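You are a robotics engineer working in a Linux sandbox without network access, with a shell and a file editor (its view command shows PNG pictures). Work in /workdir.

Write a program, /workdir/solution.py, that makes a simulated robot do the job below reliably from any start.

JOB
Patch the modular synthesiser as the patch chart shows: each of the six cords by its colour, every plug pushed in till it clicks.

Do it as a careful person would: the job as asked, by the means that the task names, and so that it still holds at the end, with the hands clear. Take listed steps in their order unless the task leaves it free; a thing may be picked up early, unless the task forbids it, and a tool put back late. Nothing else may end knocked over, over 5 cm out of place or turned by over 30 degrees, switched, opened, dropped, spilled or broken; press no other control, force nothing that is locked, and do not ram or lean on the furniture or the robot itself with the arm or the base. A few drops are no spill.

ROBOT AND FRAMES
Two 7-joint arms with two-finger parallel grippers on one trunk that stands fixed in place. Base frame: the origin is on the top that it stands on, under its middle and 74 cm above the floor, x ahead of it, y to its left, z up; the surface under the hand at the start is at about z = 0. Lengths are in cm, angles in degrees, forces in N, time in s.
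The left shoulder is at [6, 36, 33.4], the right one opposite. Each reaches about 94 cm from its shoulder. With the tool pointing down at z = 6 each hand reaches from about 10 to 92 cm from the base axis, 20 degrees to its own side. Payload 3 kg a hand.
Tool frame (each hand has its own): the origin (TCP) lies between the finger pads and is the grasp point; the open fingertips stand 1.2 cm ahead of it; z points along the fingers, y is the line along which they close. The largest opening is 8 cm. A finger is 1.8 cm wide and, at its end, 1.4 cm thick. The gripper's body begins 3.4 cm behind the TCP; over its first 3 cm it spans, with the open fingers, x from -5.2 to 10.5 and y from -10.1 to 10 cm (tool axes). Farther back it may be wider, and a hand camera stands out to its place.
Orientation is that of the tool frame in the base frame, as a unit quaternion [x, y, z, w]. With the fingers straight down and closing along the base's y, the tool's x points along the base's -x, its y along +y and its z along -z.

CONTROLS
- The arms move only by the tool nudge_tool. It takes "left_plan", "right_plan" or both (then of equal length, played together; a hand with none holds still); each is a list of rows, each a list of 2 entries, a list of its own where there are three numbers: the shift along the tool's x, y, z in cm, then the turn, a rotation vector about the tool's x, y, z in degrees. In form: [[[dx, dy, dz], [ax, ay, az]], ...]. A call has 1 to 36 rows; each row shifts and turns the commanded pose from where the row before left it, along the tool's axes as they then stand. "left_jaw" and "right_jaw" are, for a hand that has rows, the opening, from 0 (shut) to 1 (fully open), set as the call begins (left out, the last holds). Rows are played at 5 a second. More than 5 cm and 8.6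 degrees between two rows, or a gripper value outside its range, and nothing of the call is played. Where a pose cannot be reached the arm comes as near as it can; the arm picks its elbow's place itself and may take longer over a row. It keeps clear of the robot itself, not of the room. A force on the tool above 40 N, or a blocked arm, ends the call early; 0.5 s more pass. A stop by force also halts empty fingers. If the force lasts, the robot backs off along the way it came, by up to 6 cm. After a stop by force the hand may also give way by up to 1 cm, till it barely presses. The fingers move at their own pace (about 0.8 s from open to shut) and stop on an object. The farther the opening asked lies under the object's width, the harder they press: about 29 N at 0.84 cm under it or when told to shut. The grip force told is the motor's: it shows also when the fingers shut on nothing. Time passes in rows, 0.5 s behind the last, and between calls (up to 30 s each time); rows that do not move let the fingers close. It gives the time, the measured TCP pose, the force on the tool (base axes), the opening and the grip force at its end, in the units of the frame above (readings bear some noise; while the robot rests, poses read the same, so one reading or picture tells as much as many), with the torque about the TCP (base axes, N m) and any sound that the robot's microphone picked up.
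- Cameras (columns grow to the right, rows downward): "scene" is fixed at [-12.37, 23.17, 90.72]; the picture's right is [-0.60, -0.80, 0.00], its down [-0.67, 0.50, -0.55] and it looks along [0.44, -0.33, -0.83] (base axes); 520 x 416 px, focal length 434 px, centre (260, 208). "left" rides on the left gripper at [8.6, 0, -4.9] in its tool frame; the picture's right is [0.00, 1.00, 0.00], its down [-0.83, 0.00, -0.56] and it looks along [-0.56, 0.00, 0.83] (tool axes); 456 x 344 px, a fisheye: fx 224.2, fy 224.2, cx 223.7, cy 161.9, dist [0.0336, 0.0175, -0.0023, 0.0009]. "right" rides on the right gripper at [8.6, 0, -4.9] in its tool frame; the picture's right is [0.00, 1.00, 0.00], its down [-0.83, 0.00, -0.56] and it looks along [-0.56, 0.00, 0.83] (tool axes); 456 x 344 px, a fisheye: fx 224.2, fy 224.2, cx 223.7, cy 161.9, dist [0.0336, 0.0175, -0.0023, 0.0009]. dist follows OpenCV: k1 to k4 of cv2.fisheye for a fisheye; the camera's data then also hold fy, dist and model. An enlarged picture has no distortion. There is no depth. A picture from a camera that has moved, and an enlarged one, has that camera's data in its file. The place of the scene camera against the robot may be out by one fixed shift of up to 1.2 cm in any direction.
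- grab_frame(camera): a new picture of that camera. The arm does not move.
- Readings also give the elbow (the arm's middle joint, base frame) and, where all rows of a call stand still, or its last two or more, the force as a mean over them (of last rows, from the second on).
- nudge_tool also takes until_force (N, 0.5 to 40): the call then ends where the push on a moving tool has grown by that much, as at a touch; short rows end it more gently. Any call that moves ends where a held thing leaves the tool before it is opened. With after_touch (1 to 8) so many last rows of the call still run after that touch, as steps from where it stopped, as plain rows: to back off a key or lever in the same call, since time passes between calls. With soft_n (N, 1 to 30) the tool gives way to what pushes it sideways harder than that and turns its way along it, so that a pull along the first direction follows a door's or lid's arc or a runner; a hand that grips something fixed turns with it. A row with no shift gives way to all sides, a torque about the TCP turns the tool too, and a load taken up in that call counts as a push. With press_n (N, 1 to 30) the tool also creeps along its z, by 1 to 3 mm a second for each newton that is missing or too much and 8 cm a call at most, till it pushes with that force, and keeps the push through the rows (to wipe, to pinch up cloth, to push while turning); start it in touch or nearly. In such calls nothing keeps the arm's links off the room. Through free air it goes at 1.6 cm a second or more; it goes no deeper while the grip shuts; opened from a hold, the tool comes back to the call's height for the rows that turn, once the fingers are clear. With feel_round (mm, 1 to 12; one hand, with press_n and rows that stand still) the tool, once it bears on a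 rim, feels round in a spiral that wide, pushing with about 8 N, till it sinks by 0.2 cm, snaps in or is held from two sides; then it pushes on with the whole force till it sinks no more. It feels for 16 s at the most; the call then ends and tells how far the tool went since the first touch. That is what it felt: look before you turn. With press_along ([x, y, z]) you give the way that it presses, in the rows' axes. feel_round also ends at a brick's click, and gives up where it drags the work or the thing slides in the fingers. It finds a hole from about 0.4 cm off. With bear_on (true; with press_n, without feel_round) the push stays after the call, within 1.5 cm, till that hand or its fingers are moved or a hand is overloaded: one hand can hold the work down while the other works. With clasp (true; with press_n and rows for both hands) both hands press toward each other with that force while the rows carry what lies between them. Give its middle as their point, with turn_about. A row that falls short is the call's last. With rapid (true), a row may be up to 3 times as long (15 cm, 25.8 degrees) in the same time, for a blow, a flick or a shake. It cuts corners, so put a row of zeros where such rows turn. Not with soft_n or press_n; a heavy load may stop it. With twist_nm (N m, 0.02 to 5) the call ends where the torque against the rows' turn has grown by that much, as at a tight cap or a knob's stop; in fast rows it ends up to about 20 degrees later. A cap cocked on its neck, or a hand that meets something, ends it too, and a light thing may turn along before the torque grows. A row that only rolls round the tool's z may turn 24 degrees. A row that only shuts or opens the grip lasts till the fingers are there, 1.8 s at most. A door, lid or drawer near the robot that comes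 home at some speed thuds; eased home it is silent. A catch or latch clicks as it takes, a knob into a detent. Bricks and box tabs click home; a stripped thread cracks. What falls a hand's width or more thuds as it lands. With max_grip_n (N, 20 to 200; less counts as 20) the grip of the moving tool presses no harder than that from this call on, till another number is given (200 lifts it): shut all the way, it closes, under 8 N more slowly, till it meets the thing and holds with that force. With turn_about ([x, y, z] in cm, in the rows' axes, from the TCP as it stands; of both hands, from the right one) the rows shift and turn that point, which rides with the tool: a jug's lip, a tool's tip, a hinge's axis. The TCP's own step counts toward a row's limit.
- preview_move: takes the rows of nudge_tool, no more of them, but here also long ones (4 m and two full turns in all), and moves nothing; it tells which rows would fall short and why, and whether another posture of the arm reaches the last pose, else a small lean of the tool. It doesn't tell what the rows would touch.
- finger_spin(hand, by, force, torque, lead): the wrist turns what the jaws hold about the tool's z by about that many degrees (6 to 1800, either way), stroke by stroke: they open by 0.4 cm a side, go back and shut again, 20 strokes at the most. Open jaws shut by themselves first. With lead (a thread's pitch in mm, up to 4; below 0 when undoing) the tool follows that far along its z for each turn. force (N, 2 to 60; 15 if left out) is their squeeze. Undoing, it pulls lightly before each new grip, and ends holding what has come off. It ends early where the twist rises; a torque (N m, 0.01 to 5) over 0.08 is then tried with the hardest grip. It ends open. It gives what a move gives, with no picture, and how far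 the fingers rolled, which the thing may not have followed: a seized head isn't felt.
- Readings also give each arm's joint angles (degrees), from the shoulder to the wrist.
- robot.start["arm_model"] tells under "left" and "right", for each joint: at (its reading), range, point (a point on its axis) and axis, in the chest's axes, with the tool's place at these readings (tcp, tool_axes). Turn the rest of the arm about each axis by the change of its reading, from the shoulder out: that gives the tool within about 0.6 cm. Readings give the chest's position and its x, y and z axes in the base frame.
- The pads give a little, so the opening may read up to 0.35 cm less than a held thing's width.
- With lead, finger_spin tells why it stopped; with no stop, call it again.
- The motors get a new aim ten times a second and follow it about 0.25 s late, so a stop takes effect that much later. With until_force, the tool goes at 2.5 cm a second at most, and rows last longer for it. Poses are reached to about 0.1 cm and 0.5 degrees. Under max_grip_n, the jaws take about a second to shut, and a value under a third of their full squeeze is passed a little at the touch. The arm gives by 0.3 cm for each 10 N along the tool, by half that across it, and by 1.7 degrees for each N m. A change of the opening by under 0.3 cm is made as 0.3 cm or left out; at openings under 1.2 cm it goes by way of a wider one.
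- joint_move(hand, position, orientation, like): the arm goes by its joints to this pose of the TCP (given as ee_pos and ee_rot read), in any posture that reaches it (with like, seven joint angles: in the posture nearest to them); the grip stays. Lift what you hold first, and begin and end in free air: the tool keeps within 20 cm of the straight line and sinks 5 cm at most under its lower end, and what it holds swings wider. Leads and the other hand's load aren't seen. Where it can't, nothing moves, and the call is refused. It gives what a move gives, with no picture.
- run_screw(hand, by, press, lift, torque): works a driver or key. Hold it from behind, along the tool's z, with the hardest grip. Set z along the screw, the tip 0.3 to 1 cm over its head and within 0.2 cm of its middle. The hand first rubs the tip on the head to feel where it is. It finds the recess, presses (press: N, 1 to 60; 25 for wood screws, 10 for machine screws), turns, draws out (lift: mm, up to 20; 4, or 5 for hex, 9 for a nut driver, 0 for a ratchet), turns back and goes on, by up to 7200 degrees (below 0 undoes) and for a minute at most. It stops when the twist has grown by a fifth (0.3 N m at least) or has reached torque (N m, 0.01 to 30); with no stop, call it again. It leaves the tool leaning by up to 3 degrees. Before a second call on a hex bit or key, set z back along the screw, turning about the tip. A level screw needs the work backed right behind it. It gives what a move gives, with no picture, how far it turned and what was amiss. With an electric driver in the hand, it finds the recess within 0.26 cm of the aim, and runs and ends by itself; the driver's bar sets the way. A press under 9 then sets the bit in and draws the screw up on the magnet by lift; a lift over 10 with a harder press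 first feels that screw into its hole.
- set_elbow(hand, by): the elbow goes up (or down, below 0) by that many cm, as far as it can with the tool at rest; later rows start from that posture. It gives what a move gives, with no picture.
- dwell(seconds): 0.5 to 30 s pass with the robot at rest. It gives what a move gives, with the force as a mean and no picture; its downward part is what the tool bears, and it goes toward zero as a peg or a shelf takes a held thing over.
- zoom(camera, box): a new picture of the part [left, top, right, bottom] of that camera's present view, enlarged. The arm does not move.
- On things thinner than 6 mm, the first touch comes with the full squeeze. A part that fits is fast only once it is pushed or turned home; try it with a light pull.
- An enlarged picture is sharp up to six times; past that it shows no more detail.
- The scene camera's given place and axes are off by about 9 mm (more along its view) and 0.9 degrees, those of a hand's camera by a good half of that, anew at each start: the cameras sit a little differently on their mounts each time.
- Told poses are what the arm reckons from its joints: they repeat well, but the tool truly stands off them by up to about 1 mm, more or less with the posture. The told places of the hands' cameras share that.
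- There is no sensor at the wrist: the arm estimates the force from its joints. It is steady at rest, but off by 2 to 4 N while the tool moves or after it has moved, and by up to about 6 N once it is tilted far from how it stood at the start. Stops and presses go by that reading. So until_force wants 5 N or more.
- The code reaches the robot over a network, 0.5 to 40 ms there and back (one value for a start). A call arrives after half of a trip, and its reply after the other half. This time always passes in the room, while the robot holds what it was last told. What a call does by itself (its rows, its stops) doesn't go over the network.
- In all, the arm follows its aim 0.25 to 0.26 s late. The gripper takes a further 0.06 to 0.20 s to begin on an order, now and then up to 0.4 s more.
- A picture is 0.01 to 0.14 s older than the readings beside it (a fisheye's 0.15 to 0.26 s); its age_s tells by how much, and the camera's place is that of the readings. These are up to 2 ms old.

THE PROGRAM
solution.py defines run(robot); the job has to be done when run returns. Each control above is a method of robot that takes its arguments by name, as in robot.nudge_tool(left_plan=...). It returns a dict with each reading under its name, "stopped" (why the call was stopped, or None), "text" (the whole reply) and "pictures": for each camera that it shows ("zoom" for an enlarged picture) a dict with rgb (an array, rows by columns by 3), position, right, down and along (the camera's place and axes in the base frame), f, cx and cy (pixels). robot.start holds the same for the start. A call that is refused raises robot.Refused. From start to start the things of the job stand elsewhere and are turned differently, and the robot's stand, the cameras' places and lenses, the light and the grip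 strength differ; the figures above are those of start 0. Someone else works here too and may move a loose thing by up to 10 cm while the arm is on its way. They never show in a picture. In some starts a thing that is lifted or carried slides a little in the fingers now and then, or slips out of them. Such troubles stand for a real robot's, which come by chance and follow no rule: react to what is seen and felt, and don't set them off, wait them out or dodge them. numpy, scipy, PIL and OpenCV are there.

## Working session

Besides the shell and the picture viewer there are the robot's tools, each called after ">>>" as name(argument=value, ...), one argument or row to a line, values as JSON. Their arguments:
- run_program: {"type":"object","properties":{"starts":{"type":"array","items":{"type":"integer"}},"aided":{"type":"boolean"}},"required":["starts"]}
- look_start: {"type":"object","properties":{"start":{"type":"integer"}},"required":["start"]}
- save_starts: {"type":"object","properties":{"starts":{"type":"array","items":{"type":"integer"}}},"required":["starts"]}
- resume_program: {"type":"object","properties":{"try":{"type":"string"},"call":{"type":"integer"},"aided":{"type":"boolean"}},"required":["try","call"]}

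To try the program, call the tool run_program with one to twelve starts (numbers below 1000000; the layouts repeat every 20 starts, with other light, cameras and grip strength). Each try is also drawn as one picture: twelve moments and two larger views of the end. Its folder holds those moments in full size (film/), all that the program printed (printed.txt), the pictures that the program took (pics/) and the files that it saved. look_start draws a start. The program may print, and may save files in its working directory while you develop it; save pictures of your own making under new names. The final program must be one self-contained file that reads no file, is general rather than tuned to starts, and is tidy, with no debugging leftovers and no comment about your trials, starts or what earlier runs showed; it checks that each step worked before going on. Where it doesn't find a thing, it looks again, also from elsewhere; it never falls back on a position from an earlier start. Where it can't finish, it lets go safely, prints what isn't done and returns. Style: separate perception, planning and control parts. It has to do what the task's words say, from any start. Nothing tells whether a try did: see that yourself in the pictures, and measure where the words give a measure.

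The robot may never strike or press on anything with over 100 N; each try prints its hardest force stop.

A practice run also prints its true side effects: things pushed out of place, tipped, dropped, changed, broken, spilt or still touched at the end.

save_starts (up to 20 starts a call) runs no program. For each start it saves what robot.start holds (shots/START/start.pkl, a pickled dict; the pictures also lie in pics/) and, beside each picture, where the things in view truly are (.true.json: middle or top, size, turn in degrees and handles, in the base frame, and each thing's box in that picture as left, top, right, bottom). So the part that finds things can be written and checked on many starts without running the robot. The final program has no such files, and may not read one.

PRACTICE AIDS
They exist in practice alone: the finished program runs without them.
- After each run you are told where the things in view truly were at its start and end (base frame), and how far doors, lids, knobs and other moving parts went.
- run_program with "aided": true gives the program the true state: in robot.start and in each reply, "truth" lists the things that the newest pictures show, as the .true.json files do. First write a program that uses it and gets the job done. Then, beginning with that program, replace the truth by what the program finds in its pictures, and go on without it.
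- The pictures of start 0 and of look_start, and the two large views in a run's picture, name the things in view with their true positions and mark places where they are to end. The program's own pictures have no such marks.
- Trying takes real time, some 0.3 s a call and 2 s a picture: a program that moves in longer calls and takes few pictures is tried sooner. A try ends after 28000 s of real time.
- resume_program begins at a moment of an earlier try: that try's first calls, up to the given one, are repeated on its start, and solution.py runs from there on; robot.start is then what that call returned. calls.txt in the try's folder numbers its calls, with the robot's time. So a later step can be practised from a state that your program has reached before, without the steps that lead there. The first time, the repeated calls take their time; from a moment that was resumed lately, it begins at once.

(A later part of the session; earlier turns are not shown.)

```bash
cd /workdir; cat dev/src/10_base.py dev/src/40_ctrl.py; cat dev/build.sh dev/seq.py dev/ed.py
```

```text
"""Patch a modular synthesiser as its chart shows.

A plug lies on its side but has to go in from above, so one hand picks it up and passes it to
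the other, which takes it lengthwise, measures how it sits in the fingers and pushes it home.
Lengths are in cm, angles in degrees; poses are 4x4 matrices and may come in batches.
"""
from collections import namedtuple

import cv2
import numpy as np
from scipy import ndimage, optimize
from scipy.sparse.csgraph import dijkstra
from scipy.spatial import cKDTree
from scipy.spatial.transform import Rotation
import pickle, time, os  #DBG
np.set_printoptions(precision=2, suppress=True, linewidth=200)  #DBG
def log(*a):  #DBG
    with open('log.txt', 'a') as f: print(*a, file=f)  #DBG

# ======================================================================================
# Geometry and the shapes of the things in the job
# ======================================================================================


def shift(x=0.0, y=0.0, z=0.0):
    """Pure translations."""
    offset = np.stack(np.broadcast_arrays(x, y, z), -1)
    result = np.tile(np.eye(4), offset.shape[:-1] + (1, 1))
    result[..., :3, 3] = offset
    return result


def at(points):
    """Pure translations to the given points."""
    return shift(*np.moveaxis(np.asarray(points, float), -1, 0))


def spin(vectors):
    """Pure rotations from rotation vectors."""
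    vectors = np.asarray(vectors, float)
    result = np.tile(np.eye(4), vectors.shape[:-1] + (1, 1))
    matrices = Rotation.from_rotvec(vectors.reshape(-1, 3), degrees=True).as_matrix()
    result[..., :3, :3] = matrices.reshape(vectors.shape + (3,))
    return result


def turn(axis, angles):
    """Pure rotations about the axis 'x', 'y' or 'z'."""
    return spin(np.asarray(angles, float)[..., None] * np.eye(3)["xyz".index(axis)])


def tweak(numbers):
    """The pose made of a shift and a rotation vector."""
    return at(numbers[:3]) @ spin(numbers[3:6])


def inverse(pose):
    return np.linalg.inv(pose)


def origin(pose):
    return pose[..., :3, 3]


def carry(pose, points):
    """Points given in a pose's frame, expressed in its parent's."""
    points = np.asarray(points, float)
    moved = points @ np.swapaxes(pose[..., :3, :3], -1, -2)
    return moved + (origin(pose)[..., None, :] if pose.ndim > 2 and points.ndim > 1 else origin(pose))


def length(vectors):
    return np.linalg.norm(vectors, axis=-1)


def unit(vectors):
    return vectors / np.maximum(length(vectors), 1e-9)[..., None]


def rotation_vector(pose):
    return Rotation.from_matrix(pose[..., :3, :3]).as_rotvec(degrees=True)


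def heading(vectors):
    return np.degrees(np.arctan2(vectors[..., 1], vectors[..., 0]))


def frame(position, z_axis, x_hint):
    """Poses with the given z axis and their x axis as near to the hint as it can be."""
    position, z_axis, x_hint = np.broadcast_arrays(position, unit(np.asarray(z_axis, float)), x_hint)
    y_axis = unit(np.cross(z_axis, x_hint))
    result = at(position)
    result[..., :3, :3] = np.stack([np.cross(y_axis, z_axis), y_axis, z_axis], -1)
    return result


def squared(values, scale):
    """A cost that is 0 up to 0 and 1 at `scale`."""
    return (np.maximum(values, 0) / scale) ** 2


def grid(*axes):
    """All combinations of the given values, as one flat array per axis."""
    return [values.ravel() for values in np.meshgrid(*axes, indexing="ij")]


class Mishap(Exception):
    """A step did not do what it should."""


class Impasse(Mishap):
    """No step is found that would help."""


HANDS = ("left", "right")
OTHER = {"left": "right", "right": "left"}
UP = np.array([0.0, 0.0, 1.0])
DOWNWARD = turn("y", 180)

# Panel frame: on the panel's middle, x towards its back, y towards its first module.
PANEL_HEIGHT = 5.0
CASE_HALF = (8.3, 21.9)
MODULE_WIDTH = 6.8
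MODULE_COLOURS = ((222, 220, 205), (55, 85, 130), (208, 188, 62), (62, 125, 80), (155, 50, 42), (185, 185, 183))
MODULE_MIDDLES = MODULE_WIDTH * (2.5 - np.arange(6))
KNOB_ROW, UPPER_ROW, LOWER_ROW = 2.8, -1.2, -5.0
JACK_PLACES = {
    "KEYS PITCH": (0, 1, UPPER_ROW), "KEYS GATE": (0, -1, LOWER_ROW),
    "OSCILLATOR PITCH": (1, 1, UPPER_ROW), "OSCILLATOR SQUARE": (1, -1, UPPER_ROW),
    "OSCILLATOR TRIANGLE": (1, 0, LOWER_ROW),
    "ENVELOPE GATE": (2, 1, UPPER_ROW), "ENVELOPE INVERSE": (2, -1, UPPER_ROW), "ENVELOPE OUT": (2, 0, LOWER_ROW),
    "WOBBLE SINE": (3, -1, UPPER_ROW), "WOBBLE RAMP": (3, 1, LOWER_ROW),
    "FILTER SWEEP": (4, 1, UPPER_ROW), "FILTER OUT": (4, -1, UPPER_ROW), "FILTER INPUT": (4, 0, LOWER_ROW),
    "AMPLIFIER INPUT": (5, 1, UPPER_ROW), "AMPLIFIER OUT": (5, -1, UPPER_ROW), "AMPLIFIER LEVEL": (5, 0, LOWER_ROW),
}
JACKS = {name: np.array([row, MODULE_MIDDLES[module] + side * MODULE_WIDTH / 4, 0.0])
         for name, (module, side, row) in JACK_PLACES.items()}
JACK_POINTS = np.array(list(JACKS.values()))
HOLE_RADIUS = 0.25

# Chart frame: in the middle of its lower edge, x up the sheet, y to its left, z out of it.
CHART_HALF_WIDTH, CHART_HEIGHT, CHART_SLOPE = 21.3, 30.6, 60.0
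CHART_HEADER, CHART_ROWS = 25.8, {UPPER_ROW: 21.85, LOWER_ROW: 17.65}
LEGEND_SIDE, LEGEND_TOP, LEGEND_STEP = 16.75, 11.75, 1.97
CORD_COLOURS = {"red": (205, 45, 35), "yellow": (238, 190, 45), "blue": (45, 90, 165),
                "green": (55, 145, 70), "orange": (235, 115, 35), "purple": (115, 55, 150)}

# Plug frame: in the middle of the barrel's front face, z towards the pin's tip.
PIN_LENGTH, PIN_RADIUS = 1.4, 0.175
BARREL_LENGTH, BARREL_RADIUS = 2.7, 0.6
SLEEVE_LENGTH, SLEEVE_RADII = 1.1, (0.36, 0.26)
CORD_LENGTH, CORD_RADIUS = 33.0, 0.175
LYING = frame(np.zeros(3), (1, 0, 0), UP)

# Gloss washes a paint out and shade deepens it, so each covers a stretch of chroma; so do wood and all that is grey.
CORD_PAINTS = {"red": ((0.47, 0.41), (0.97, 0.8)), "yellow": ((0.14, 0.8), (0.21, 1.4)),
               "blue": ((-0.075, -0.16), (-0.35, -0.58)), "green": ((-0.16, 0.25), (-0.5, 0.26)),
               "orange": ((0.38, 0.64), (0.58, 1.3)), "purple": ((0.24, -0.01), (0.33, -0.35))}
BACKGROUND = ((0.01, 0.04), (0.25, 0.7))
WOOD = (200, 165, 110)


# ======================================================================================
# Control
# ======================================================================================

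STILL = [[0, 0, 0], [0, 0, 0]]


class Rig:
    """The robot's arms, grippers and cameras, with its newest readings."""

    def __init__(self, robot):
        self.robot, self.state = robot, robot.start
        self.lenses, self.mounts = {}, {}
        for hand in HANDS:
            self.lenses[hand] = robot.start["pictures"].get(hand) or robot.grab_frame(camera=hand)["pictures"][hand]
            self.mounts[hand] = inverse(self.pose(hand)) @ told_pose(self.lenses[hand])
        self.corrections = {hand: np.eye(4) for hand in HANDS}
        self.casts = {camera: np.zeros(2) for camera in HANDS + ("scene",)}
        self.aims = {hand: self.pose(hand) for hand in HANDS}
        self.settled, self.clicks, self.pops = False, 0, 0
        self.shots = 0  #DBG

    def pose(self, hand):
        pose = at(self.state[f"{hand}_ee_pos"])
        pose[:3, :3] = Rotation.from_quat(self.state[f"{hand}_ee_rot"]).as_matrix()
        return pose

    def joints(self, hand):
        return np.array(self.state[f"{hand}_joint angles"])

    def postures(self):
        return {hand: self.joints(hand) for hand in HANDS}

    def width(self, hand):
        return self.state[f"{hand}_width"]

    def force(self, hand):
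        return np.array(self.state[f"{hand}_force"])

    def mount(self, hand):
        return self.mounts[hand] @ self.corrections[hand]

    def call(self, control, **arguments):
        self.state = getattr(self.robot, control)(**arguments)
        self.settled = control == "dwell"
        sounds = self.state["text"].partition("heard:")[2].partition("\n")[0]
        self.clicks += "snap" in sounds or "click" in sounds
        self.pops += sounds.count("pop")
        extra = [l for l in self.state['text'].split('\n') if not l.startswith(('left_', 'right_', 'chest', 'time_s', 'left joints', 'right joints', 'left ', 'right '))]  #DBG
        for h in HANDS:  #DBG
            if h + '_plan' in arguments or arguments.get('hand') == h: log(f"   t={self.state['time_s']} {control} {h} p {origin(self.pose(h))} F {self.force(h)} w {self.width(h)} q {self.joints(h).round().astype(int)}", self.state['stopped'] or '', extra or '')  #DBG
        return self.state

    def play(self, hand, rows, opening=None, **options):
        """Plays rows; returns why they stopped early, if they did."""
        if opening is not None:
            options[f"{hand}_jaw"] = float(np.clip(opening / 8, 0, 1))
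        for first in range(0, len(rows), 36):
            if self.call("nudge_tool", **{f"{hand}_plan": rows[first:first + 36]}, **options)["stopped"]:
                break
        return self.state["stopped"]

    def go(self, hand, *targets, step=3.0, loaded=False, **options):
        """Leads the tool through targets on straight lines; returns why it stopped early, if it did.

        A `loaded` arm gives, so then the way starts from where the tool was last sent, not from where it stands.
        """
        rows, here = [], self.aims[hand] if loaded else self.pose(hand)
        for target in targets:
            change = inverse(here) @ target
            way, twist = origin(change), rotation_vector(change)
            count = int(max(1, np.ceil(length(way) / step), np.ceil(length(twist) / 7.5)))
            rows += [[carry(spin(-twist * k / count), way / count).tolist(), (twist / count).tolist()] for k in range(count)]
            here = target
        stopped = self.play(hand, rows, **options)
        self.aims[hand] = self.pose(hand) if stopped else here
        return stopped

    def move(self, hand, *targets, **options):
        """A straight move through free air that has to arrive."""
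        for _ in range(2):
            stopped = self.go(hand, *targets, **options)
            miss = inverse(self.pose(hand)) @ targets[-1]
            if not stopped and length(origin(miss)) < 0.4 and length(rotation_vector(miss)) < 2.5:
                return
            if stopped or length(origin(miss)) > 2.5:
                break
            log('   MISS', origin(miss), rotation_vector(miss))  #DBG
            targets, options["loaded"] = targets[-1:], False
        raise Mishap(f"the {hand} hand fell short ({stopped or 'out of reach'})")

    def swing(self, hand, pose, joints):
        """A move by the joints to a pose, in about the given posture; False if the robot refuses it."""
        quaternion = Rotation.from_matrix(pose[:3, :3]).as_quat()
        try:
            self.call("joint_move", hand=hand, position=origin(pose).tolist(), orientation=quaternion.tolist(),
                      like=joints.tolist())
        except self.robot.Refused as refusal:  #DBG
            log('   REFUSED', hand, origin(pose), pose[:3, 2], joints.round(1).tolist(), 'from', self.joints(hand).tolist(), 'other', self.joints(OTHER[hand]).tolist(), refusal); return False  #DBG
        except self.robot.Refused:
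            return False
        if np.abs(self.joints(hand) - joints).max() > 8: log('   POSTURE wanted', joints.round().astype(int))  #DBG
        if self.state["stopped"] or length(origin(self.pose(hand)) - origin(pose)) > 1.5:
            raise Mishap(f"the {hand} arm was stopped ({self.state['stopped']})")
        return True

    def grip(self, hand, opening):
        """Sets the jaws and returns the opening they come to."""
        self.play(hand, [STILL] * 3, opening)
        return self.width(hand)

    def press(self, hand, force, feel=None):
        """Pushes straight down, either feeling round by so many mm or giving way sideways."""
        manner = dict(feel_round=feel) if feel else dict(soft_n=2)
        self.play(hand, [STILL] * 7, press_n=force, press_along=(-self.pose(hand)[2, :3]).tolist(), **manner)

    def settle(self):
        if not self.settled:
            self.call("dwell", seconds=0.5)

    def look(self, camera, target=None, radius=None, tag=''):
        """A picture, for a hand's camera enlarged round a target if one is given."""
        self.settle()
        if target is None:
            reply = self.robot.grab_frame(camera=camera)
            picture = reply["pictures"][camera]
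        else:
            lens = View(self.lenses[camera]).placed(self.pose(camera) @ self.mount(camera))
            size = np.array(lens.rgb.shape[1::-1])
            half = np.clip(lens.focal[0] * np.arctan2(radius, length(target - lens.eye)), 30, size[1] / 2)
            middle = np.clip(lens.project(target), half, size - half)
            reply = self.robot.zoom(camera=camera, box=[int(round(v)) for v in np.r_[middle - half, middle + half]])
            picture = reply["pictures"]["zoom"]
        view = View(picture, cast=self.casts[camera])
        if camera in HANDS:
            view = view.placed(view.pose @ self.corrections[camera])
        self.shots += 1  #DBG
        name = f'v{self.shots:03d}_{tag}_{camera}'  #DBG
        log('   shot', name)  #DBG
        pickle.dump(dict(picture=dict(picture), pose=view.pose, tools={h: self.pose(h) for h in HANDS}, joints={h: self.joints(h) for h in HANDS}, widths={h: self.width(h) for h in HANDS}, truth=reply.get('truth'), target=target, mounts=self.mounts, cast=view.cast, note=getattr(self, 'note', None)), open(name + '.pkl', 'wb'))  #DBG
        self.truth = reply.get('truth')  #DBG
        return view
def true_thing(rig, colour, near):  #DBG
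    T = (rig.truth['things'] if isinstance(rig.truth, dict) else rig.truth) or []  #DBG
    return min((x for x in T if x['name'] == colour + ' patch plug'), key=lambda x: length(np.array(x['centre']) - near), default=None)  #DBG
def true_plug(rig, colour, plug):  #DBG
    c = carry(plug, (0, 0, -1.2)); t = true_thing(rig, colour, c)  #DBG
    return '' if t is None else f"ERR {-carry(inverse(plug @ shift(z=-1.2)), t['centre'])} tilt {round(float(np.degrees(np.arccos(abs(plug[2, 2]))) - t['tilt']), 1)}"  #DBG
def true_grip(rig, colour, hand, grip):  #DBG
    return true_plug(rig, colour, rig.pose(hand) @ grip)  #DBG
#!/bin/bash
# build.sh [final] : concatenates dev/src into solution.py
cd /workdir
if [ "$1" = final ]; then cat dev/src/*.py | grep -v '#DBG' | sed -E "s/, tag=('[^']*'|f'[^']*'|tag)//" > solution.py; else cat dev/src/*.py "$@" > solution.py; fi
python3 -m py_compile solution.py && cp solution.py dev/sol.py
import re,glob,sys,numpy as np
for d in sorted(glob.glob('/workdir/runs/%s_*'%sys.argv[1]),key=lambda d:int(d.split('start')[-1])):
    if len(sys.argv)>2 and d.split('start')[-1] not in sys.argv[2:]: continue
    out=[];picks={};tries=[]
    for l in open(d+'/log.txt'):
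        s=l.split()
        if not s: continue
        if s[0]=='plan': picks[s[1]]=float(s[3]); cur=s[1]
        if s[0]=='try': tries.append((cur,float(s[s.index('landing')+1]),float(s[s.index('insertion')+1]),float(s[s.index('handover')+1])))
        if s[0]=='PLAN':
            t=min((t for t in tries if t[0]==s[3]),key=lambda t:abs(sum(t[1:])+picks[s[3]]-float(s[2])))
            out.append(f"{s[1][0]}{s[3][0].upper()}{picks[s[3]]:.0f}"+(f"/{t[1]:.0f}/{t[2]:.0f}" if t[1]>5 or t[2]>2 else '')); tries=[]
        if s[0]=='restage': i=s.index('costs'); rs=f"({s[1][0].upper()}{'b' if s[3]=='None' else 'c'}{float(s[i+2]):.0f}/{float(s[i+3]):.0f})"
        if s[0]=='RESTAGE': out.append(rs)
        if s[0]=='MISHAP': out.append('!'+''.join(w[0] for w in (s[4:9] if s[1]=='The' else s[1:8])))
        if s[0]=='REFUSED' and out and out[-1]!='R': out.append('R')
        if s[0]=='TUG': out.append('T')
        if s[0]=='UNPLUG': out.append('UNP')
        if s[0]=='RESULT': out[-1]+='+' if 'True' in s else '-'
        if s[0]=='CHECK': out.append('CHECK%s%s'%(min(map(float,re.findall(r'\d\.\d+',l))),l[l.index('}')+2:].strip().replace('set()','')))
        m=re.search(r'limit at (\d+) N',l)
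        if m and s[0].startswith('t='): out.append(f'<{m.group(1)}N>')
        m=re.search(r"heard: ([^']*)",l)
        if m and m.group(1)!='snap': out.append('~'+m.group(1))
    print(d.split('start')[-1],' '.join(out).replace('!idnlw','!~'))
B,S,P,C,T=['/workdir/dev/src/'+x for x in ('10_base.py','20_see.py','30_plan.py','40_ctrl.py','50_task.py')]
def sub(f,a,b,n=1):
    s=open(f).read(); assert a in s,(f,a); open(f,'w').write(s.replace(a,b) if n==0 else s.replace(a,b,n))
def cut(f,a,b,new):
    "replace from marker a up to (not including) marker b"
    s=open(f).read(); i=s.index(a); j=s.index(b,i+1) if b else len(s); open(f,'w').write(s[:i]+new+s[j:])
```

```bash
cd /workdir; cat dev/src/30_plan.py | sed -n 1,330p
```

```text
# ======================================================================================
# Planning
# ======================================================================================


def hand_spheres(opening):
    """Spheres (x, y, z, radius) that cover the gripper, in the tool frame; the camera comes last."""
    fingers = [(0, side * (opening / 2 + out), z, radius) for side in (-1, 1)
               for out, z, radius in ((0.65, 0.25, 0.95), (1.0, -1.2, 1.1), (1.5, -2.6, 1.3))]
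    palm = [(0, y, -5.5, 2.4) for y in np.linspace(-8.4, 8.4, 7)] + [(0, y, -8.0, 3.4) for y in (-7, -3.5, 0, 3.5, 7)]
    flange = [(0, 0, z, 5.2) for z in (-13, -18, -23)]
    return np.array(fingers + palm + flange + [(-3.5, 0, -7.3, 2.6), (5.0, 0, -8.0, 1.8), (8.6, 0, -5.2, 2.5)])


HAND_SPHERES = len(hand_spheres(0))
GRIPPER, UPPER_ARM = np.arange(HAND_SPHERES), HAND_SPHERES + np.arange(3)
WRIST, HOUSING = HAND_SPHERES + np.arange(6, 9), HAND_SPHERES + np.arange(9, 11)
BELOW_ELBOW = np.r_[GRIPPER, HAND_SPHERES + np.arange(3, 9)]
PARKED = {"left": np.array([-15.0, -45, 0, 115, 0, 105, 0]), "right": np.array([15.0, -45, 0, 115, 0, 105, 0])}
SWIVELS = ((0, 0.0), (80, 1.0), (-80, 1.0))
FENCE_AHEAD, FENCE_ASIDE, FENCE_LEAST = 76.0, 64.0, 51.0
AIM_ABOVE = 12.0
LOOP_HEIGHT = 10.5


class Arm:
    """Kinematics and bulk of one arm."""

    def __init__(self, model, chest, rng):
        self.rest = np.array(model["at"])
        self.low, self.high = np.array(model["range"]).T
        self.points = np.array(model["point"]) + chest
        self.axes = unit(np.array(model["axis"], float))
        self.cross = np.array([np.cross(np.eye(3), axis) for axis in self.axes])
        self.tool = frame(np.array(model["tcp"]) + chest, model["tool_axes"][2], model["tool_axes"][0])
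        self.shoulder, upper, elbow, wrist = self.points[1:5]
        crook = wrist + self.axes[4] * ((elbow - wrist) @ self.axes[4])
        self.bulk = [(2, self.shoulder + t * (upper - self.shoulder), 8.5) for t in (0.1, 0.45, 0.8)]
        self.bulk += [(3, elbow, 9.0), (3, crook, 7.5)]
        self.bulk += [(4, crook + t * (wrist - crook), r) for t, r in ((0.25, 7), (0.5, 7.5), (0.75, 9), (1, 9))]
        self.bulk += [(0, self.shoulder + side * self.axes[1], 9.5) for side in (-11, 11)]
        self.stock = rng.uniform([-130, -65, -90, 30, -125, -10, -195], [130, 65, 90, 165, 125, 160, 105], (40000, 7))
        self.stock[:, [2, 4]] *= rng.uniform(0.2, 1, (len(self.stock), 1))
        self.index = cKDTree(self.features(self.forward(self.stock)[0]))

    @staticmethod
    def features(poses):
        return np.concatenate([origin(poses) / 18, poses[:, :3, 2], 0.6 * poses[:, :3, 0]], 1)

    def forward(self, joints):
        """Tool poses, and the motion of each link since the model's posture."""
        angles = np.radians(joints - self.rest)[..., None, None]
        steps = np.tile(np.eye(4), (len(joints), 7, 1, 1))
        steps[..., :3, :3] += np.sin(angles) * self.cross + (1 - np.cos(angles)) * (self.cross @ self.cross)
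        steps[..., :3, 3] = self.points - (steps[..., :3, :3] @ self.points[..., None])[..., 0]
        for k in range(1, 7):
            steps[:, k] = steps[:, k - 1] @ steps[:, k]
        return steps[:, 6] @ self.tool, steps

    def seeds(self, poses, count):
        """Stock postures whose tool stands near each pose."""
        return self.stock[self.index.query(self.features(poses), count)[1]]

    def solve(self, poses, joints, rounds, swivel=0.0):
        """Damped inverse kinematics that shuns the limits and tends to a swivel of the elbow; tells which poses are reached."""
        for left in range(rounds, -1, -1):
            tool, links = self.forward(joints)
            twist = np.radians(rotation_vector(poses[:, :3, :3] @ np.swapaxes(tool[:, :3, :3], 1, 2)))
            error = np.concatenate([(origin(poses) - origin(tool)) / 30, twist], 1)
            if not left:
                return joints, length(error) < 0.004
            axes = (links[..., :3, :3] @ self.axes[..., None])[..., 0]
            points = (links[..., :3, :3] @ self.points[..., None])[..., 0] + origin(links)
            across = np.concatenate([np.cross(axes, origin(tool)[:, None] - points) / 30, axes], 2)
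            jacobian = np.swapaxes(across, 1, 2)
            wish = np.maximum(self.low + 25 - joints, 0) - np.maximum(joints - self.high + 25, 0)
            wish[:, 2] += 0.1 * (swivel - joints[:, 2])
            wish = np.radians(wish)[..., None] * (left > 3)
            step = wish + across @ np.linalg.solve(jacobian @ across + 1e-3 * np.eye(6), error[..., None] - jacobian @ wish)
            step = np.degrees(step[..., 0])
            step /= np.maximum(1, np.abs(step).max(1, keepdims=True) / 25)
            joints = np.clip(joints + step, self.low, self.high)

    def margin(self, joints):
        return (np.minimum(joints - self.low, self.high - joints) * [1, 1, 1, 1.5, 1, 1, 1]).min(-1)

    def spheres(self, joints, opening):
        """Centres and radii of spheres round the gripper, the links from the shoulder out, and the shoulder's housing."""
        tool, links = self.forward(joints)
        hand = hand_spheres(opening)
        bulk = np.stack([carry(links[:, link], centre) for link, centre, _ in self.bulk], 1)
        return np.concatenate([carry(tool, hand[:, :3]), bulk], 1), np.r_[hand[:, 3], [r for *_, r in self.bulk]]


class World:
    """What the arms must not touch, as named boxes with rounded edges."""

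    def __init__(self, arms):
        self.boxes = {}
        self.put("table", shift(30, 0, -50), (200, 200, 50))
        self.put("post", shift(z=60), (0, 0, 60), 6.5)
        self.put("post clamp", shift(z=6), (2, 0, 3), 5.5)
        for hand, arm in arms.items():
            x, y, z = arm.shoulder
            self.put(f"{hand} foot", shift(x - 4, y), (4, 0, 6), 9)
            self.put(f"{hand} column", shift(x, y, z / 2), (0, 0, z / 2), 10)
        self.put("fence ahead", shift(x=FENCE_AHEAD + 50), (50, 200, 200))

    def put(self, name, pose, half, rounding=0.0):
        self.boxes[name] = (inverse(pose), np.array(half, float), rounding)

    def fence(self, left, right):
        """Keeps the arms between two upright planes."""
        self.put("fence left", shift(y=left + 50), (200, 50, 200))
        self.put("fence right", shift(y=right - 50), (200, 50, 200))

    def drop(self, prefix):
        self.boxes = {name: box for name, box in self.boxes.items() if not name.startswith(prefix)}

    def distance(self, points, without=()):
        """Signed distance from each point to the nearest box whose name starts with none of `without`."""
        flat = np.ascontiguousarray(points.reshape(-1, 3).T)
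        nearest = np.full(flat.shape[1], np.inf)
        for name, (back, half, rounding) in self.boxes.items():
            if not name.startswith(tuple(without)):
                over = np.abs(back[:3, :3] @ flat + back[:3, 3:]) - half[:, None]
                outside = np.sqrt((np.maximum(over, 0) ** 2).sum(0))
                nearest = np.minimum(nearest, outside + np.minimum(over.max(0), 0) - rounding)
        return nearest.reshape(points.shape[:-1])


def sphere_gaps(first, second):
    """Gaps between all pairs of two batches of spheres."""
    (a, a_radii), (b, b_radii) = first, second
    squares = (a ** 2).sum(-1)[:, :, None] + (b ** 2).sum(-1)[:, None] - 2 * a @ np.swapaxes(b, 1, 2)
    return np.sqrt(np.maximum(squares, 0)) - a_radii[:, None] - b_radii


class Chain:
    """Poses that a hand passes on straight lines, the arm's postures there, and how awkward they are."""

    def __init__(self, hand, poses, joints, costs, choice=None):
        self.choice = int(np.argmin(costs)) if choice is None else choice
        self.hand, self.cost = hand, costs[self.choice]
        self.poses, self.joints = np.stack(np.broadcast_arrays(*poses))[:, self.choice], joints[:, self.choice]


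class Motion:
    """Finds postures and collision-free ways for one arm at a time."""

    def __init__(self, start):
        self.rng = np.random.default_rng(0)
        chest = np.array(start["chest position"])
        self.arms = {hand: Arm(start["arm_model"][hand], chest, self.rng) for hand in HANDS}
        self.world = World(self.arms)
        self.shunned = {hand: [] for hand in HANDS}

    def gaps(self, hand, joints, opening, other=None, without=()):
        """For each posture, the arm's gaps to the world, to itself and to the other arm (`other` tells how both stand);
        then, less strictly kept, from the wrist to the shoulder and from the hand down to where cords may loop."""
        centres, radii = self.arms[hand].spheres(joints, opening)
        gripper, wrist, upper_arm, housing = ((centres[:, part], radii[part]) for part in (GRIPPER, WRIST, UPPER_ARM, HOUSING))
        gaps = [self.world.distance(centres[:, BELOW_ELBOW], without) - radii[BELOW_ELBOW],
                self.world.distance(centres[:, UPPER_ARM], (hand,)) - radii[UPPER_ARM],
                sphere_gaps(gripper, upper_arm),
                np.full(len(joints), 99.0) if other is None else
                sphere_gaps((centres, radii), self.arms[OTHER[hand]].spheres(other[OTHER[hand]][None], 8)) - 1.5,
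                sphere_gaps(wrist, housing) + 4,
                centres[:, GRIPPER, 2] - radii[GRIPPER] - LOOP_HEIGHT]
        return np.stack([gap.reshape(len(joints), -1).min(1) for gap in gaps], 1)

    def clearance(self, hand, joints, opening, other):
        return self.gaps(hand, joints, opening, other)[:, :4].min(1)

    def fits(self, poses, opening, without=()):
        """Whether there is room for the gripper at the poses."""
        spheres = hand_spheres(opening)
        return (self.world.distance(carry(poses, spheres[:, :3]), without) > spheres[:, 3]).all(-1)

    def stage(self, hand, poses, opening, now=None, other=None, without=(), tries=3, swivel=0.0, tethered=False):
        """Postures for chains of poses, poses[step][choice], that follow one another on straight lines.

        Returns joints[step][choice] and a cost for each choice, infinite where it can't be done.
        """
        arm, poses = self.arms[hand], np.stack(np.broadcast_arrays(*poses))
        steps, count = poses.shape[:2]
        best, costs = np.zeros((steps, count, 7)), np.full(count, np.inf)
        free = np.flatnonzero(self.fits(poses, opening, without).all(0))
        if not len(free):
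            return best, costs
        joints = arm.seeds(poses[0, free], tries + 1)
        if now is not None:
            joints[:, -1] = now
        choice, joints = np.repeat(free, tries + 1), joints.reshape(-1, 7)
        chain, cost = np.zeros((0, len(choice), 7)), np.zeros(len(choice))
        for step in range(steps):
            before = joints
            joints, reached = arm.solve(poses[step, choice], before, 12 if step else 24, swivel)
            gaps = self.gaps(hand, joints, opening, other, without)
            margin, gap = arm.margin(joints), gaps[:, :4].min(1)
            cost += (squared(22 - margin, 8) + squared(abs(joints[:, 2]), 70)) / steps
            cost += np.maximum(1.5 - gap, 0) / steps + squared(3 - gaps[:, 4], 2.5)
            cost += sum(1.5 * (length(joints - posture) < 30) for posture in self.shunned[hand])
            if step:
                reached &= np.abs(joints - before)[:, :6].max(1) < 60
            elif now is not None:
                cost += length(joints - now) / 150 + tethered * squared(abs(joints[:, 6] - now[6]) - 100, 40)
            good = reached & (margin > 7) & (gap > 0)
            chain = np.concatenate([chain, joints[None]])[:, good]
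            choice, joints, cost = choice[good], joints[good], cost[good]
            if not len(choice):
                return best, costs
        for k in np.argsort(-cost):
            best[:, choice[k]], costs[choice[k]] = chain[:, k], cost[k]
        return best, costs

    def best(self, hand, poses, price, opening, now=None, without=(), tethered=False):
        """The cheapest of several chains, with the other arm parked; the elbow swings out only where that helps."""
        chains = []
        for swivel, cost in SWIVELS:
            joints, costs = self.stage(hand, poses, opening, now, PARKED, without, swivel=swivel, tethered=tethered)
            chains.append(Chain(hand, poses, joints, costs + price + cost))
            if chains[0].cost < np.min(price) + 3:
                break
        return min(chains, key=lambda chain: chain.cost)

    def route(self, hand, start, goal, opening, other, rule=None):
        """Postures to pass through by joint moves, or None; `rule` tells for tool poses whether the load allows them."""
        arm = self.arms[hand]
        ends = np.array([start, goal])
        tools = arm.forward(ends)[0]
        room = self.gaps(hand, ends, opening, other) - 0.3

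        def allowed(joints):
            wanted = np.minimum(2.5, (room + length(joints[:, None] - ends)[..., None] / 25).min(1))
            good = (self.gaps(hand, joints, opening, other) > wanted).all(1)
            return good if rule is None else good & rule(arm.forward(joints)[0])

        def passable(a, b):
            share = np.linspace(0, 1, int(np.abs(b - a).max() / 2.5) + 4)[:, None]
            joints = a + share * (b - a)
            path = origin(arm.forward(joints)[0])
            straight = length(path - path[0] - share * (path[-1] - path[0])).max() < 17
            return straight and path[:, 2].min() > min(path[0, 2], path[-1, 2]) - 3.5 and allowed(joints[1:-1]).all()

        if passable(start, goal):
            return [goal]
        share = self.rng.uniform(0, 1, (500, 1))
        share[:160] = share[:160].round()
        between = start + share * (goal - start)
        places = arm.forward(between)[0]
        places[:, :3, 3] = origin(tools[0]) + share * (origin(tools[1]) - origin(tools[0]))
        places[:, :3, 3] += (self.rng.normal(0, 10, (500, 3)) + [0, 0, 8]) * self.rng.uniform(0.2, 1.6, (500, 1))
        vias, reached = arm.solve(places, between, 12)
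        vias = np.concatenate([vias[reached], between + self.rng.normal(0, 20, between.shape)])
        vias = vias[arm.margin(vias) > 7]
        nodes = np.concatenate([ends, vias[allowed(vias)][:260]]) if len(vias) else ends
        weights = length(nodes[:, None] - nodes) + 40
        checked = set()
        for _ in range(900):
            distances, previous = dijkstra(weights, indices=0, return_predecessors=True)
            if np.isinf(distances[1]):
                break
            path = [1]
            while path[0]:
                path.insert(0, previous[path[0]])
            for a, b in zip(path, path[1:]):
                if (a, b) not in checked and not passable(nodes[a], nodes[b]):
                    weights[a, b] = weights[b, a] = np.inf
                    break
                checked.add((a, b))
            else:
                return list(nodes[path[1:]])
        return None

    def in_sight(self, eyes, points, joints):
        """Whether nothing known stands between eyes and points; `joints` holds the arms that may."""
        eyes, points = np.broadcast_arrays(eyes, points)
        span = length(points - eyes)[..., None, None]
        samples = points[..., None, :] + (eyes - points)[..., None, :] * (np.geomspace(2.5 / 60, 0.9, 14)[:, None])
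        clear = (self.world.distance(samples, ("table", "unseen", "fence")) > 0).all(-1)
        way = (points - eyes)[..., None, :] / span
        for hand, posture in joints.items():
            centres, radii = self.arms[hand].spheres(posture[None], 8)
            offset = centres[0] - eyes[..., None, :]
            along = (offset * way).sum(-1)
            hit = (along > 0) & (along < span[..., 0]) & (length(offset) > radii)
            clear &= ~(hit & ((offset ** 2).sum(-1) - along ** 2 < radii ** 2)).any(-1)
        return clear

    def viewpoint(self, hand, mount, target, distance, direction, spread, postures):
        """A posture from which the hand's camera sees a target from about that distance and direction."""
        direction = unit(np.asarray(direction, float))
        offsets = unit(direction + self.rng.normal(0, np.radians(spread) / 1.5, (90, 3)))
        eyes = target + offsets * distance
        poses = [frame(eyes, -offsets, self.rng.normal(size=eyes.shape)) @ turn("x", -AIM_ABOVE) @ inverse(mount)]
        joints, costs = self.stage(hand, poses, 8, postures[hand], postures, tries=2)
        costs += 2 * (np.degrees(length(offsets - direction)) / spread) ** 2
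        costs[~self.in_sight(eyes, target, {OTHER[hand]: postures[OTHER[hand]]})] = np.inf
        costs[self.clearance(hand, joints[0], 8, postures) < 2.5] = np.inf
        return Chain(hand, poses, joints, costs)


# Where the tools stand in the frame of the plug that they hold: the giver upright or, at a cost, leaning a little;
# the taker lengthwise; and the taker when it lets a plug fall flat.
GIVE = frame((0.8, 0, 0.1), (-1, 0, 0), (0, 0, 1))
GIVES = ((GIVE, 0.0), (shift(-0.15, 0, -0.8) @ turn("y", -10) @ shift(0.4, 0, 0.8) @ GIVE, 1.0),
         (shift(-0.42, 0, -0.7) @ turn("y", 8) @ shift(0.4, 0, 0.8) @ GIVE, 1.0))
TAKE = shift(z=-2.2)
SLANTING = shift(z=PIN_LENGTH) @ turn("y", -50) @ shift(z=-PIN_LENGTH) @ TAKE
TAIL = np.array([0, 0, -BARREL_LENGTH - SLEEVE_LENGTH])
PICK_OPENING, TAKE_OPENING, LOOSE_OPENING = 2.5, 4.5, 1.9
ROLL = 42.0
FINGERTIP, FINGER_HALF_WIDTH = 1.2, 0.9
HOVER, AIM_HEIGHT, OVER_PLUGS, OUT_OF_LOOPS, FULL_DROP, HANGING = 7.0, 2.4, 16.0, 26.0, 35.0, 43.0
# Costs up to which a step is easy, and up to which it is still worth a try.
EASY, UTMOST = 4.0, 12.0

# `thing` is a lying plug or piece of cord, `hold` the tool's pose in its frame, `part` what the fingers close on,
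# `opening` how wide they come down, and `drop` how far the cord will hang from them.
Grasp = namedtuple("Grasp", "thing hold part opening drop", defaults=("barrel", PICK_OPENING, FULL_DROP))
Transfer = namedtuple("Transfer", "cost grasp pick offer take jack insertion landing")
# What bears on one cord: what is seen of it, its open jacks and where its seated end is; all seated plugs;
# points on the other cords, on those of them that are plugged in and on all lying plugs; where it has gone wrong
# with this cord; and how the arms stand.
Scene = namedtuple("Scene", "seen jacks anchor seated litter loops blobs failures postures")
```

```bash
cd /workdir; cat dev/src/30_plan.py | sed -n 330,600p
```

```text
def lifted(pose, height):
    """The same pose at another height."""
    return shift(z=height - pose[..., 2, 3]) @ pose


def between(first, second, share):
    """A pose on the straight way from one pose to another."""
    change = inverse(first) @ second
    return first @ at(origin(change) * share) @ spin(rotation_vector(change) * share)


def nearest(points, others):
    """For each point, how far it is on the table to the nearest of the others."""
    return cKDTree(others[:, :2]).query(points[..., :2])[0] if len(others) else np.full(points.shape[:-1], 99.0)


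def squared_up(grip):
    """A plug's pose in the tool frame once the flat pads have closed on it."""
    return frame(origin(grip) * [1, 0, 1], grip[:3, 2] * [1, 0, 1], grip[:3, 0] * [1, 0, 1])


def loose_grasps(thing, part, middle=0.0, drop=FULL_DROP):
    """Pairs of a grasp and its cost: from both ends, leaning, and skew so that the jaws turn the thing as they close."""
    radius, depth = (CORD_RADIUS, CORD_RADIUS) if part == "cord" else (BARREL_RADIUS, BARREL_RADIUS - 0.15)
    way, skew, lean = grid((0, 180), (0, -30, 30, -55, 55), (0, -12, 16, 30, 42))
    corner = shift(FINGER_HALF_WIDTH * np.sign(lean), 0, -FINGERTIP)
    holds = shift(-depth, 0, middle) @ turn("x", way + skew) @ turn("y", lean - 90) @ corner
    openings = 1 + 2 * (radius + FINGER_HALF_WIDTH * abs(np.sin(np.radians(skew)))) / np.cos(np.radians(skew))
    return [(Grasp(thing, hold, part, max(opening, PICK_OPENING), drop), cost)
            for hold, opening, cost in zip(holds, openings, squared(abs(lean), 26) + abs(skew) / 25)]


def crowding(tools, scene, openings=PICK_OPENING, on_cord=False):
    """For each tool pose, the cost of setting the open hand down among other things, or where a grasp has failed before."""
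    openings, on_cord = np.reshape(openings, (-1, 1)), np.reshape(on_cord, (-1, 1))
    side, x, y = grid((-1, 1), (-0.5, 0.5), (0.35, 1.05))
    tips = origin(tools[:, None] @ shift(x, side * (y + openings / 2), FINGERTIP)).reshape(-1, 2, 4, 3)
    blobs, litter, own = (nearest(tips, points).min(-1) for points in (scene.blobs, scene.litter, origin(scene.seen.marks)))
    costs = (squared(0.95 - blobs, 0.12) + squared(1.7 - litter, 1.2) + on_cord * squared(0.85 - own, 0.2)).sum(1)
    body = carry(tools, [(0, y, -4) for y in range(-8, 9, 4)] + [(8, 0, -4)])
    costs += squared(5 - nearest(body, scene.loops).min(-1), 3.5)
    return np.minimum(costs, 10) + sum(4.0 * (length(origin(tools) - place) < 1.2) for place in scene.failures)


def leash(start, anchor, slack=25.0):
    """A rule for the tool poses of a carrying hand: the cord hangs clear, or stays slack towards its anchor."""
    if anchor is None:
        return lambda tools: tools[:, 2, 3] > min(start[2], HANGING) - 5
    most = max(slack, length(start - anchor) + 1)
    return lambda tools: (length(origin(tools) - anchor) < most) & (tools[:, 2, 3] > OVER_PLUGS - 2)


def leash_to_jack(start, anchor, landing):
    """The same for the way from the handover to the jack."""
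    return leash(start, anchor) if landing is None else leash(start, origin(landing), CORD_LENGTH + 1)


class Planner:
    """Works out how a plug gets from the table through both hands into its jack."""

    def __init__(self, motion, panel):
        self.motion, self.world, self.panel = motion, motion.world, panel

    def mouth(self, jack):
        return carry(self.panel, JACKS[jack])

    def anchor(self, jack):
        """Where the cord leaves a plug that sits in the jack."""
        return self.mouth(jack) - TAIL

    def joined(self, first, end, second, rule):
        """Whether there is a way from a step of one chain to the start of the next."""
        return self.motion.route(first.hand, first.joints[end], second.joints[0], 2, PARKED, rule) is not None

    def pick(self, hand, grasp, scene, extra=0.0):
        """Down by way of a sidelong look to a grasp and up again, till the cord hangs free or else towards its anchor."""
        tool = grasp.thing @ grasp.hold
        if scene.anchor is None:
            x, y, z, roll = grid((0, 10, 20, -8), (0, -12, 12, -24, 24), (HANGING, HANGING - 12), (-ROLL, ROLL))
            tops, price = shift(x, y) @ lifted(tool, z), np.hypot(x, y) / 20 + (HANGING - z) / 6
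        else:
            share, z, roll = grid((0.2, 0.4, 0.6), (24, 18), (-ROLL, ROLL))
            tops, price = at((scene.anchor - origin(tool)) * [1, 1, 0] * share[:, None]) @ lifted(tool, z), share + (24 - z) / 8
        hover = tool @ shift(z=-HOVER)
        look = hover @ turn("z", roll)
        poses = [lifted(look, OVER_PLUGS), look, tool, hover] + [between(hover, tops, share) for share in (1 / 3, 2 / 3, 1)]
        price = price + extra + crowding(tool[None], scene, grasp.opening, grasp.part == "cord")
        return self.motion.best(hand, poses, price, grasp.opening, scene.postures[hand], ("table",))

    def insertion(self, hand, jack, cord_way, seated, astride=False):
        """Down into a jack, with the side where the cord leaves the fingers turned about the given way,
        or with the fingers astride a cord that runs that way."""
        tools = self.panel @ at(JACKS[jack]) @ turn("z", np.arange(0, 360, 10)) @ DOWNWARD @ TAKE
        off = np.degrees(np.arccos(np.clip(-tools[:, :3, 0] @ cord_way, -1, 1)))
        price = squared(75 - abs(off - 90), 20) if astride else squared(off - 25, 75)
        for other in set(seated) - {jack}:
            x, y, _ = carry(inverse(tools), self.mouth(other)).T
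            price += 1.5 * ((x > 0) & (x < 6) & (abs(y) < 1.6)) + squared(4.2 - np.hypot(2 * x, y), 0.8)
        poses = [lifted(tools, OVER_PLUGS), shift(z=AIM_HEIGHT) @ tools, tools]
        return self.motion.best(hand, poses, price, LOOSE_OPENING, None, ("synth", f"plug {jack}"))

    def pickers(self, jacks, seated, limit):
        """The hands whose partner can put a plug into one of the jacks, within a limit of cost if either can."""
        costs = {OTHER[hand]: min(self.insertion(hand, jack, self.panel[:3, 0], seated).cost for jack in jacks) for hand in HANDS}
        return [hand for hand, cost in costs.items() if cost < max(limit, min(costs.values()) + 1)]

    def handover(self, pick, hold, insertion, anchor, landing):
        """The giver's chain (lay the cord, offer, draw back) and the taker's (look twice, line up, take, roll both ways)."""
        motion, giver, taker, count = self.motion, pick.hand, insertion.hand, 300
        if landing is None:
            places = anchor + motion.rng.uniform([-11, -12, 12], [7, 12, 17], (count, 3))
            price = squared(length(places - anchor) - 16, 3)
        else:
            places = carry(landing, motion.rng.uniform([20, -6, -22], [26, 6, -13], (count, 3)))
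            price = squared(length(places - origin(landing)) - 27, 3)
        outward = np.sign(motion.arms[giver].shoulder[1]) * 90
        azimuth, tilt, roll = motion.rng.uniform([outward - 90, 52, -25], [outward + 90, 88, 25], (count, 3)).T
        level = at(places) @ turn("z", azimuth) @ turn("y", 180 - tilt) @ turn("z", 180)
        give, take = level @ turn("z", roll) @ hold, level @ TAKE
        offers = [give, give @ shift(3, 0, -8)]
        wait = take @ shift(3, 0, -6)
        takes = [wait @ turn("z", -ROLL), wait @ turn("z", ROLL), take @ shift(z=-3), take,
                 take @ turn("z", -ROLL), take @ turn("z", ROLL)]
        if landing is not None:
            over = at(origin(landing) - carry(level, (0, 0, -7))) @ give
            offers[:0] = lifted(over, HANGING), lifted(over, FULL_DROP + 1), between(lifted(over, FULL_DROP + 1), give, 0.5)
        offer_joints, costs = motion.stage(giver, offers, 3, pick.joints[-1], tries=2)
        costs += price + squared(abs(roll), 30)
        kept = np.argsort(costs)[:100]
        offers, takes = [poses[kept] for poses in offers], [poses[kept] for poses in takes]
        take_joints, take_costs = motion.stage(taker, takes, TAKE_OPENING, insertion.joints[0], tries=2)
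        offer_joints, costs = offer_joints[:, kept], costs[kept] + take_costs
        for offer, take in ((-2, 0), (-2, 1), (-2, 3), (-1, 4), (-1, 5)):
            gaps = sphere_gaps(motion.arms[giver].spheres(offer_joints[offer], 3),
                               motion.arms[taker].spheres(take_joints[take], 3))
            gaps[:, :HAND_SPHERES, :HAND_SPHERES] = np.inf
            costs += np.where(gaps.min((1, 2)) < 1.5, np.inf, squared(5 - gaps.min((1, 2)), 3))
        for hand, chain in ((giver, offer_joints), (taker, take_joints)):
            for joints in chain:
                costs[motion.clearance(hand, joints, 3, PARKED) < 1] = np.inf
        for _ in range(4):
            offer, take = Chain(giver, offers, offer_joints, costs), Chain(taker, takes, take_joints, costs)
            if np.isinf(offer.cost) or (
                    self.joined(pick, -1, offer, leash(origin(pick.poses[-1]), anchor))
                    and self.joined(take, 3, insertion, leash_to_jack(origin(take.poses[3]), anchor, landing))):
                return offer, take
            log('     no route')  #DBG
            costs[offer.choice] = np.inf
        offer.cost = np.inf
        return offer, take

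    def resting(self, plugs, pickers, scene, scatter):
        """For places where a plug might lie, give or take a scatter, how hard it would be to pick up."""
        room = self.world.distance(carry(plugs, [(0, 0, -4), (0, 0, 0), (0, 0, 4)]), ("table",)).min(1)
        costs, free = np.where(room > 3, squared(5 + scatter - room, 3), np.inf), room > 3
        costs += squared(4 + scatter - nearest(origin(plugs), scene.litter), 2.6)
        costs += squared(11 - nearest(origin(plugs), scene.loops), 5)
        costs += sum(2.0 * (length(origin(plugs) - place) < 5) for place in scene.failures)
        others = scene.blobs[nearest(scene.blobs, origin(scene.seen.blobs)) > 0]
        for side, back in ((0, 0), (1.2, 0.8), (-1.2, 0.8), (0, 1.8)):
            places = plugs[free] @ shift(0, side * scatter, -back * scatter) @ turn("x", -8 * side * scatter)
            least = np.full(len(places), 8.0)
            for hand in pickers:
                for hold, price in GIVES:
                    hard = least > price + 0.5
                    tools = places[hard] @ hold
                    poses = [tools, lifted(tools @ shift(z=-HOVER), OVER_PLUGS)]
                    picks = self.motion.stage(hand, poses, PICK_OPENING, None, PARKED, ("table",), 1)[1]
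                    least[hard] = np.minimum(least[hard], picks + price)
            costs[free] += 0.4 * least + 0.15 * crowding(places @ GIVE, scene._replace(blobs=others))
        return costs

    def landings(self, scene, limit):
        """Triples of cost, first jack and a place where the cord's other plug may wait; the best first."""
        options = []
        for first, second in (scene.jacks, scene.jacks[::-1]):
            angle, reach = grid(np.arange(0, 360, 10), (18.0, 21.0, 24.0, 27.0))
            plugs = at(self.mouth(first) * [1, 1, 0]) @ turn("z", angle) @ shift(reach, 0, BARREL_RADIUS) @ LYING
            costs = self.resting(plugs, self.pickers([second], scene.seated, limit), scene, 3) + squared(reach - 24, 3)
            options += [(cost, first, plug) for cost, plug in zip(costs, plugs) if cost < 18]
        return sorted(options, key=lambda option: option[0])

    def transfer(self, scene, limit):
        """The best way to get one of the lying plugs into one of the open jacks; None if there is none."""
        plans, landings = [], None
        grasps = [(Grasp(plug, hold), price) for plug in scene.seen.plugs for hold, price in GIVES]
        for giver in self.pickers(scene.jacks, scene.seated, limit) if grasps else ():
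            pick, grasp = min(((self.pick(giver, grasp, scene, price), grasp) for grasp, price in grasps),
                              key=lambda pair: pair[0].cost)
            log('   plan', giver, 'pick', round(pick.cost, 1), 'crowd', crowding((grasp.thing @ grasp.hold)[None], scene)[0].round(1), 'lean', rotation_vector(inverse(GIVE) @ grasp.hold)[1].round(), 'limit', limit)  #DBG
            if pick.cost > limit:
                continue
            if landings is None:
                landings = self.landings(scene, limit) if scene.anchor is None else [(0, scene.jacks[0], None)] * 3
            tried = 0
            for cost, jack, landing in landings:
                if tried == 8 or any(plan.cost < cost + pick.cost + 4 for plan in plans):
                    break
                cord_way = self.panel[:3, 0] if landing is None else landing[:3, 2]
                insertion = self.insertion(OTHER[giver], jack, cord_way, scene.seated)
                if np.isfinite(insertion.cost):
                    offer, take = self.handover(pick, grasp.hold, insertion, scene.anchor, landing)
                    log('     try', jack, 'landing', round(cost, 1), '' if landing is None else origin(landing)[:2], 'insertion', round(insertion.cost, 1), 'handover', round(offer.cost, 1), origin(take.poses[3]), take.poses[3][:3, 2])  #DBG
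                    tried, cost = tried + 1, cost + pick.cost + insertion.cost + offer.cost
                    plans.append(Transfer(cost, grasp, pick, offer, take, jack, insertion, landing))
        return min((plan for plan in plans if np.isfinite(plan.cost)), key=lambda plan: plan.cost, default=None)

    def staging(self, hand, grasp, now, scene, limit):
        """A chain that lays a held cord out so that its plug is easy to take."""
        rng, count = self.motion.rng, 700
        if scene.anchor is None:
            x, y, way = rng.uniform([8, -70, 0], [52, 70, 360], (count, 3)).T
            plugs = shift(x, y, BARREL_RADIUS) @ turn("z", way) @ LYING
            cord = carry(plugs, np.linspace((0, 0, -4), (0, 0, -24), 9))
            room = self.world.distance(cord, ("table",)).min(1)
            price = squared(6 - room, 4) + squared(3 - nearest(cord, scene.litter).min(1), 2.5)
            plugs, price = plugs[room > 1], price[room > 1]
        else:
            angle, reach, way = rng.uniform([0, 14, -50], [360, 26, 50], (count // 2, 3)).T
            plugs = at(scene.anchor * [1, 1, 0]) @ turn("z", angle) @ shift(reach, 0, BARREL_RADIUS) @ turn("z", way) @ LYING
            price = squared(abs(way), 50)
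        price = price + self.resting(plugs, self.pickers(scene.jacks, scene.seated, limit), scene, 3 if grasp.part == "cord" else 1)
        plugs, price = plugs[np.argsort(price)[:120]], np.sort(price)[:120]
        if grasp.part == "cord":
            # The two ends hang from either side of the fingers; laid down crosswise, they come to lie apart.
            plugs, price = np.repeat(plugs, 2, 0), np.repeat(price, 2)
            hold = turn("x", np.resize((90, -90), len(plugs)) + rng.uniform(-30, 30, len(plugs))) @ shift(x=1.5) @ GIVE
            over, down = plugs @ hold, plugs @ shift(z=-0.8 * grasp.drop) @ hold
        else:
            hold = inverse(squared_up(inverse(grasp.hold)))
            over, down = plugs @ shift(z=-22) @ hold, plugs @ hold
        low, touch = shift(z=4) @ down, lifted(over, grasp.drop + 1)
        poses = [lifted(over, HANGING), touch, between(touch, low, 0.5)] if scene.anchor is None else [lifted(down, OVER_PLUGS)]
        return self.motion.best(hand, poses + [low, down], price, PICK_OPENING, now, ("table",), scene.anchor is not None)

    def restaging(self, scene, limit):
        """A grasp on a plug or the cord, its pick and a better way to lay it out; None if there is none."""
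        options = [(grasp, price + extra) for plug in scene.seen.plugs
                   for part, middle, extra in (("barrel", -1.0, 0), ("barrel", -2.0, 0), ("sleeve", -3.75, 0.8))
                   for grasp, price in loose_grasps(plug, part, middle)]
        for piece in scene.seen.pieces if scene.anchor is None else ():
            ends = origin(scene.seen.blobs) - origin(piece) if len(scene.seen.blobs) else 9 * piece[None, :3, 2]
            end = ends[length(ends).argmin()]
            midway = length(end) / 15 + 3 * (1 - abs(unit(end) @ piece[:3, 2]))
            options += [(grasp, price + 1.5 + midway)
                        for grasp, price in loose_grasps(piece, "cord", drop=max(FULL_DROP + 1 - length(end), 20))]
        if not options:
            return None
        grasps, price = zip(*options)
        tools = np.array([grasp.thing @ grasp.hold for grasp in grasps])
        price = price + crowding(tools, scene, [grasp.opening for grasp in grasps], [grasp.part == "cord" for grasp in grasps])
        costs = np.concatenate([price + np.min([self.motion.stage(hand, [tools @ shift(z=-HOVER), tools], PICK_OPENING, None, PARKED,
                                                                  ("table",), 2, swivel)[1] + cost for swivel, cost in SWIVELS], 0)
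                                for hand in HANDS])
        tried = dict.fromkeys(HANDS, 0)
        for k in np.argsort(costs)[:min(40, np.isfinite(costs).sum())]:
            hand, grasp = HANDS[k // len(grasps)], grasps[k % len(grasps)]
            if tried[hand] == 4:
                continue
            pick = self.pick(hand, grasp, scene)
            if pick.cost < limit:
                tried[hand] += 1
                staging = self.staging(hand, grasp, pick.joints[-1], scene, limit)
                log('   restage', hand, grasp.part + str(round(np.degrees(np.arcsin(abs(grasp.hold[2, 1]))))), round(grasp.drop), origin(grasp.thing)[:2], pick.poses[2][:3, 2], 'costs', round(costs[k], 1), round(pick.cost, 1), round(staging.cost, 1), origin(staging.poses[0])[:2], origin(staging.poses[-1])[:2], limit)  #DBG
                if staging.cost < limit + 4 and self.joined(pick, -1, staging, leash(origin(pick.poses[-1]), scene.anchor)):
                    return grasp, pick, staging
        return None
```

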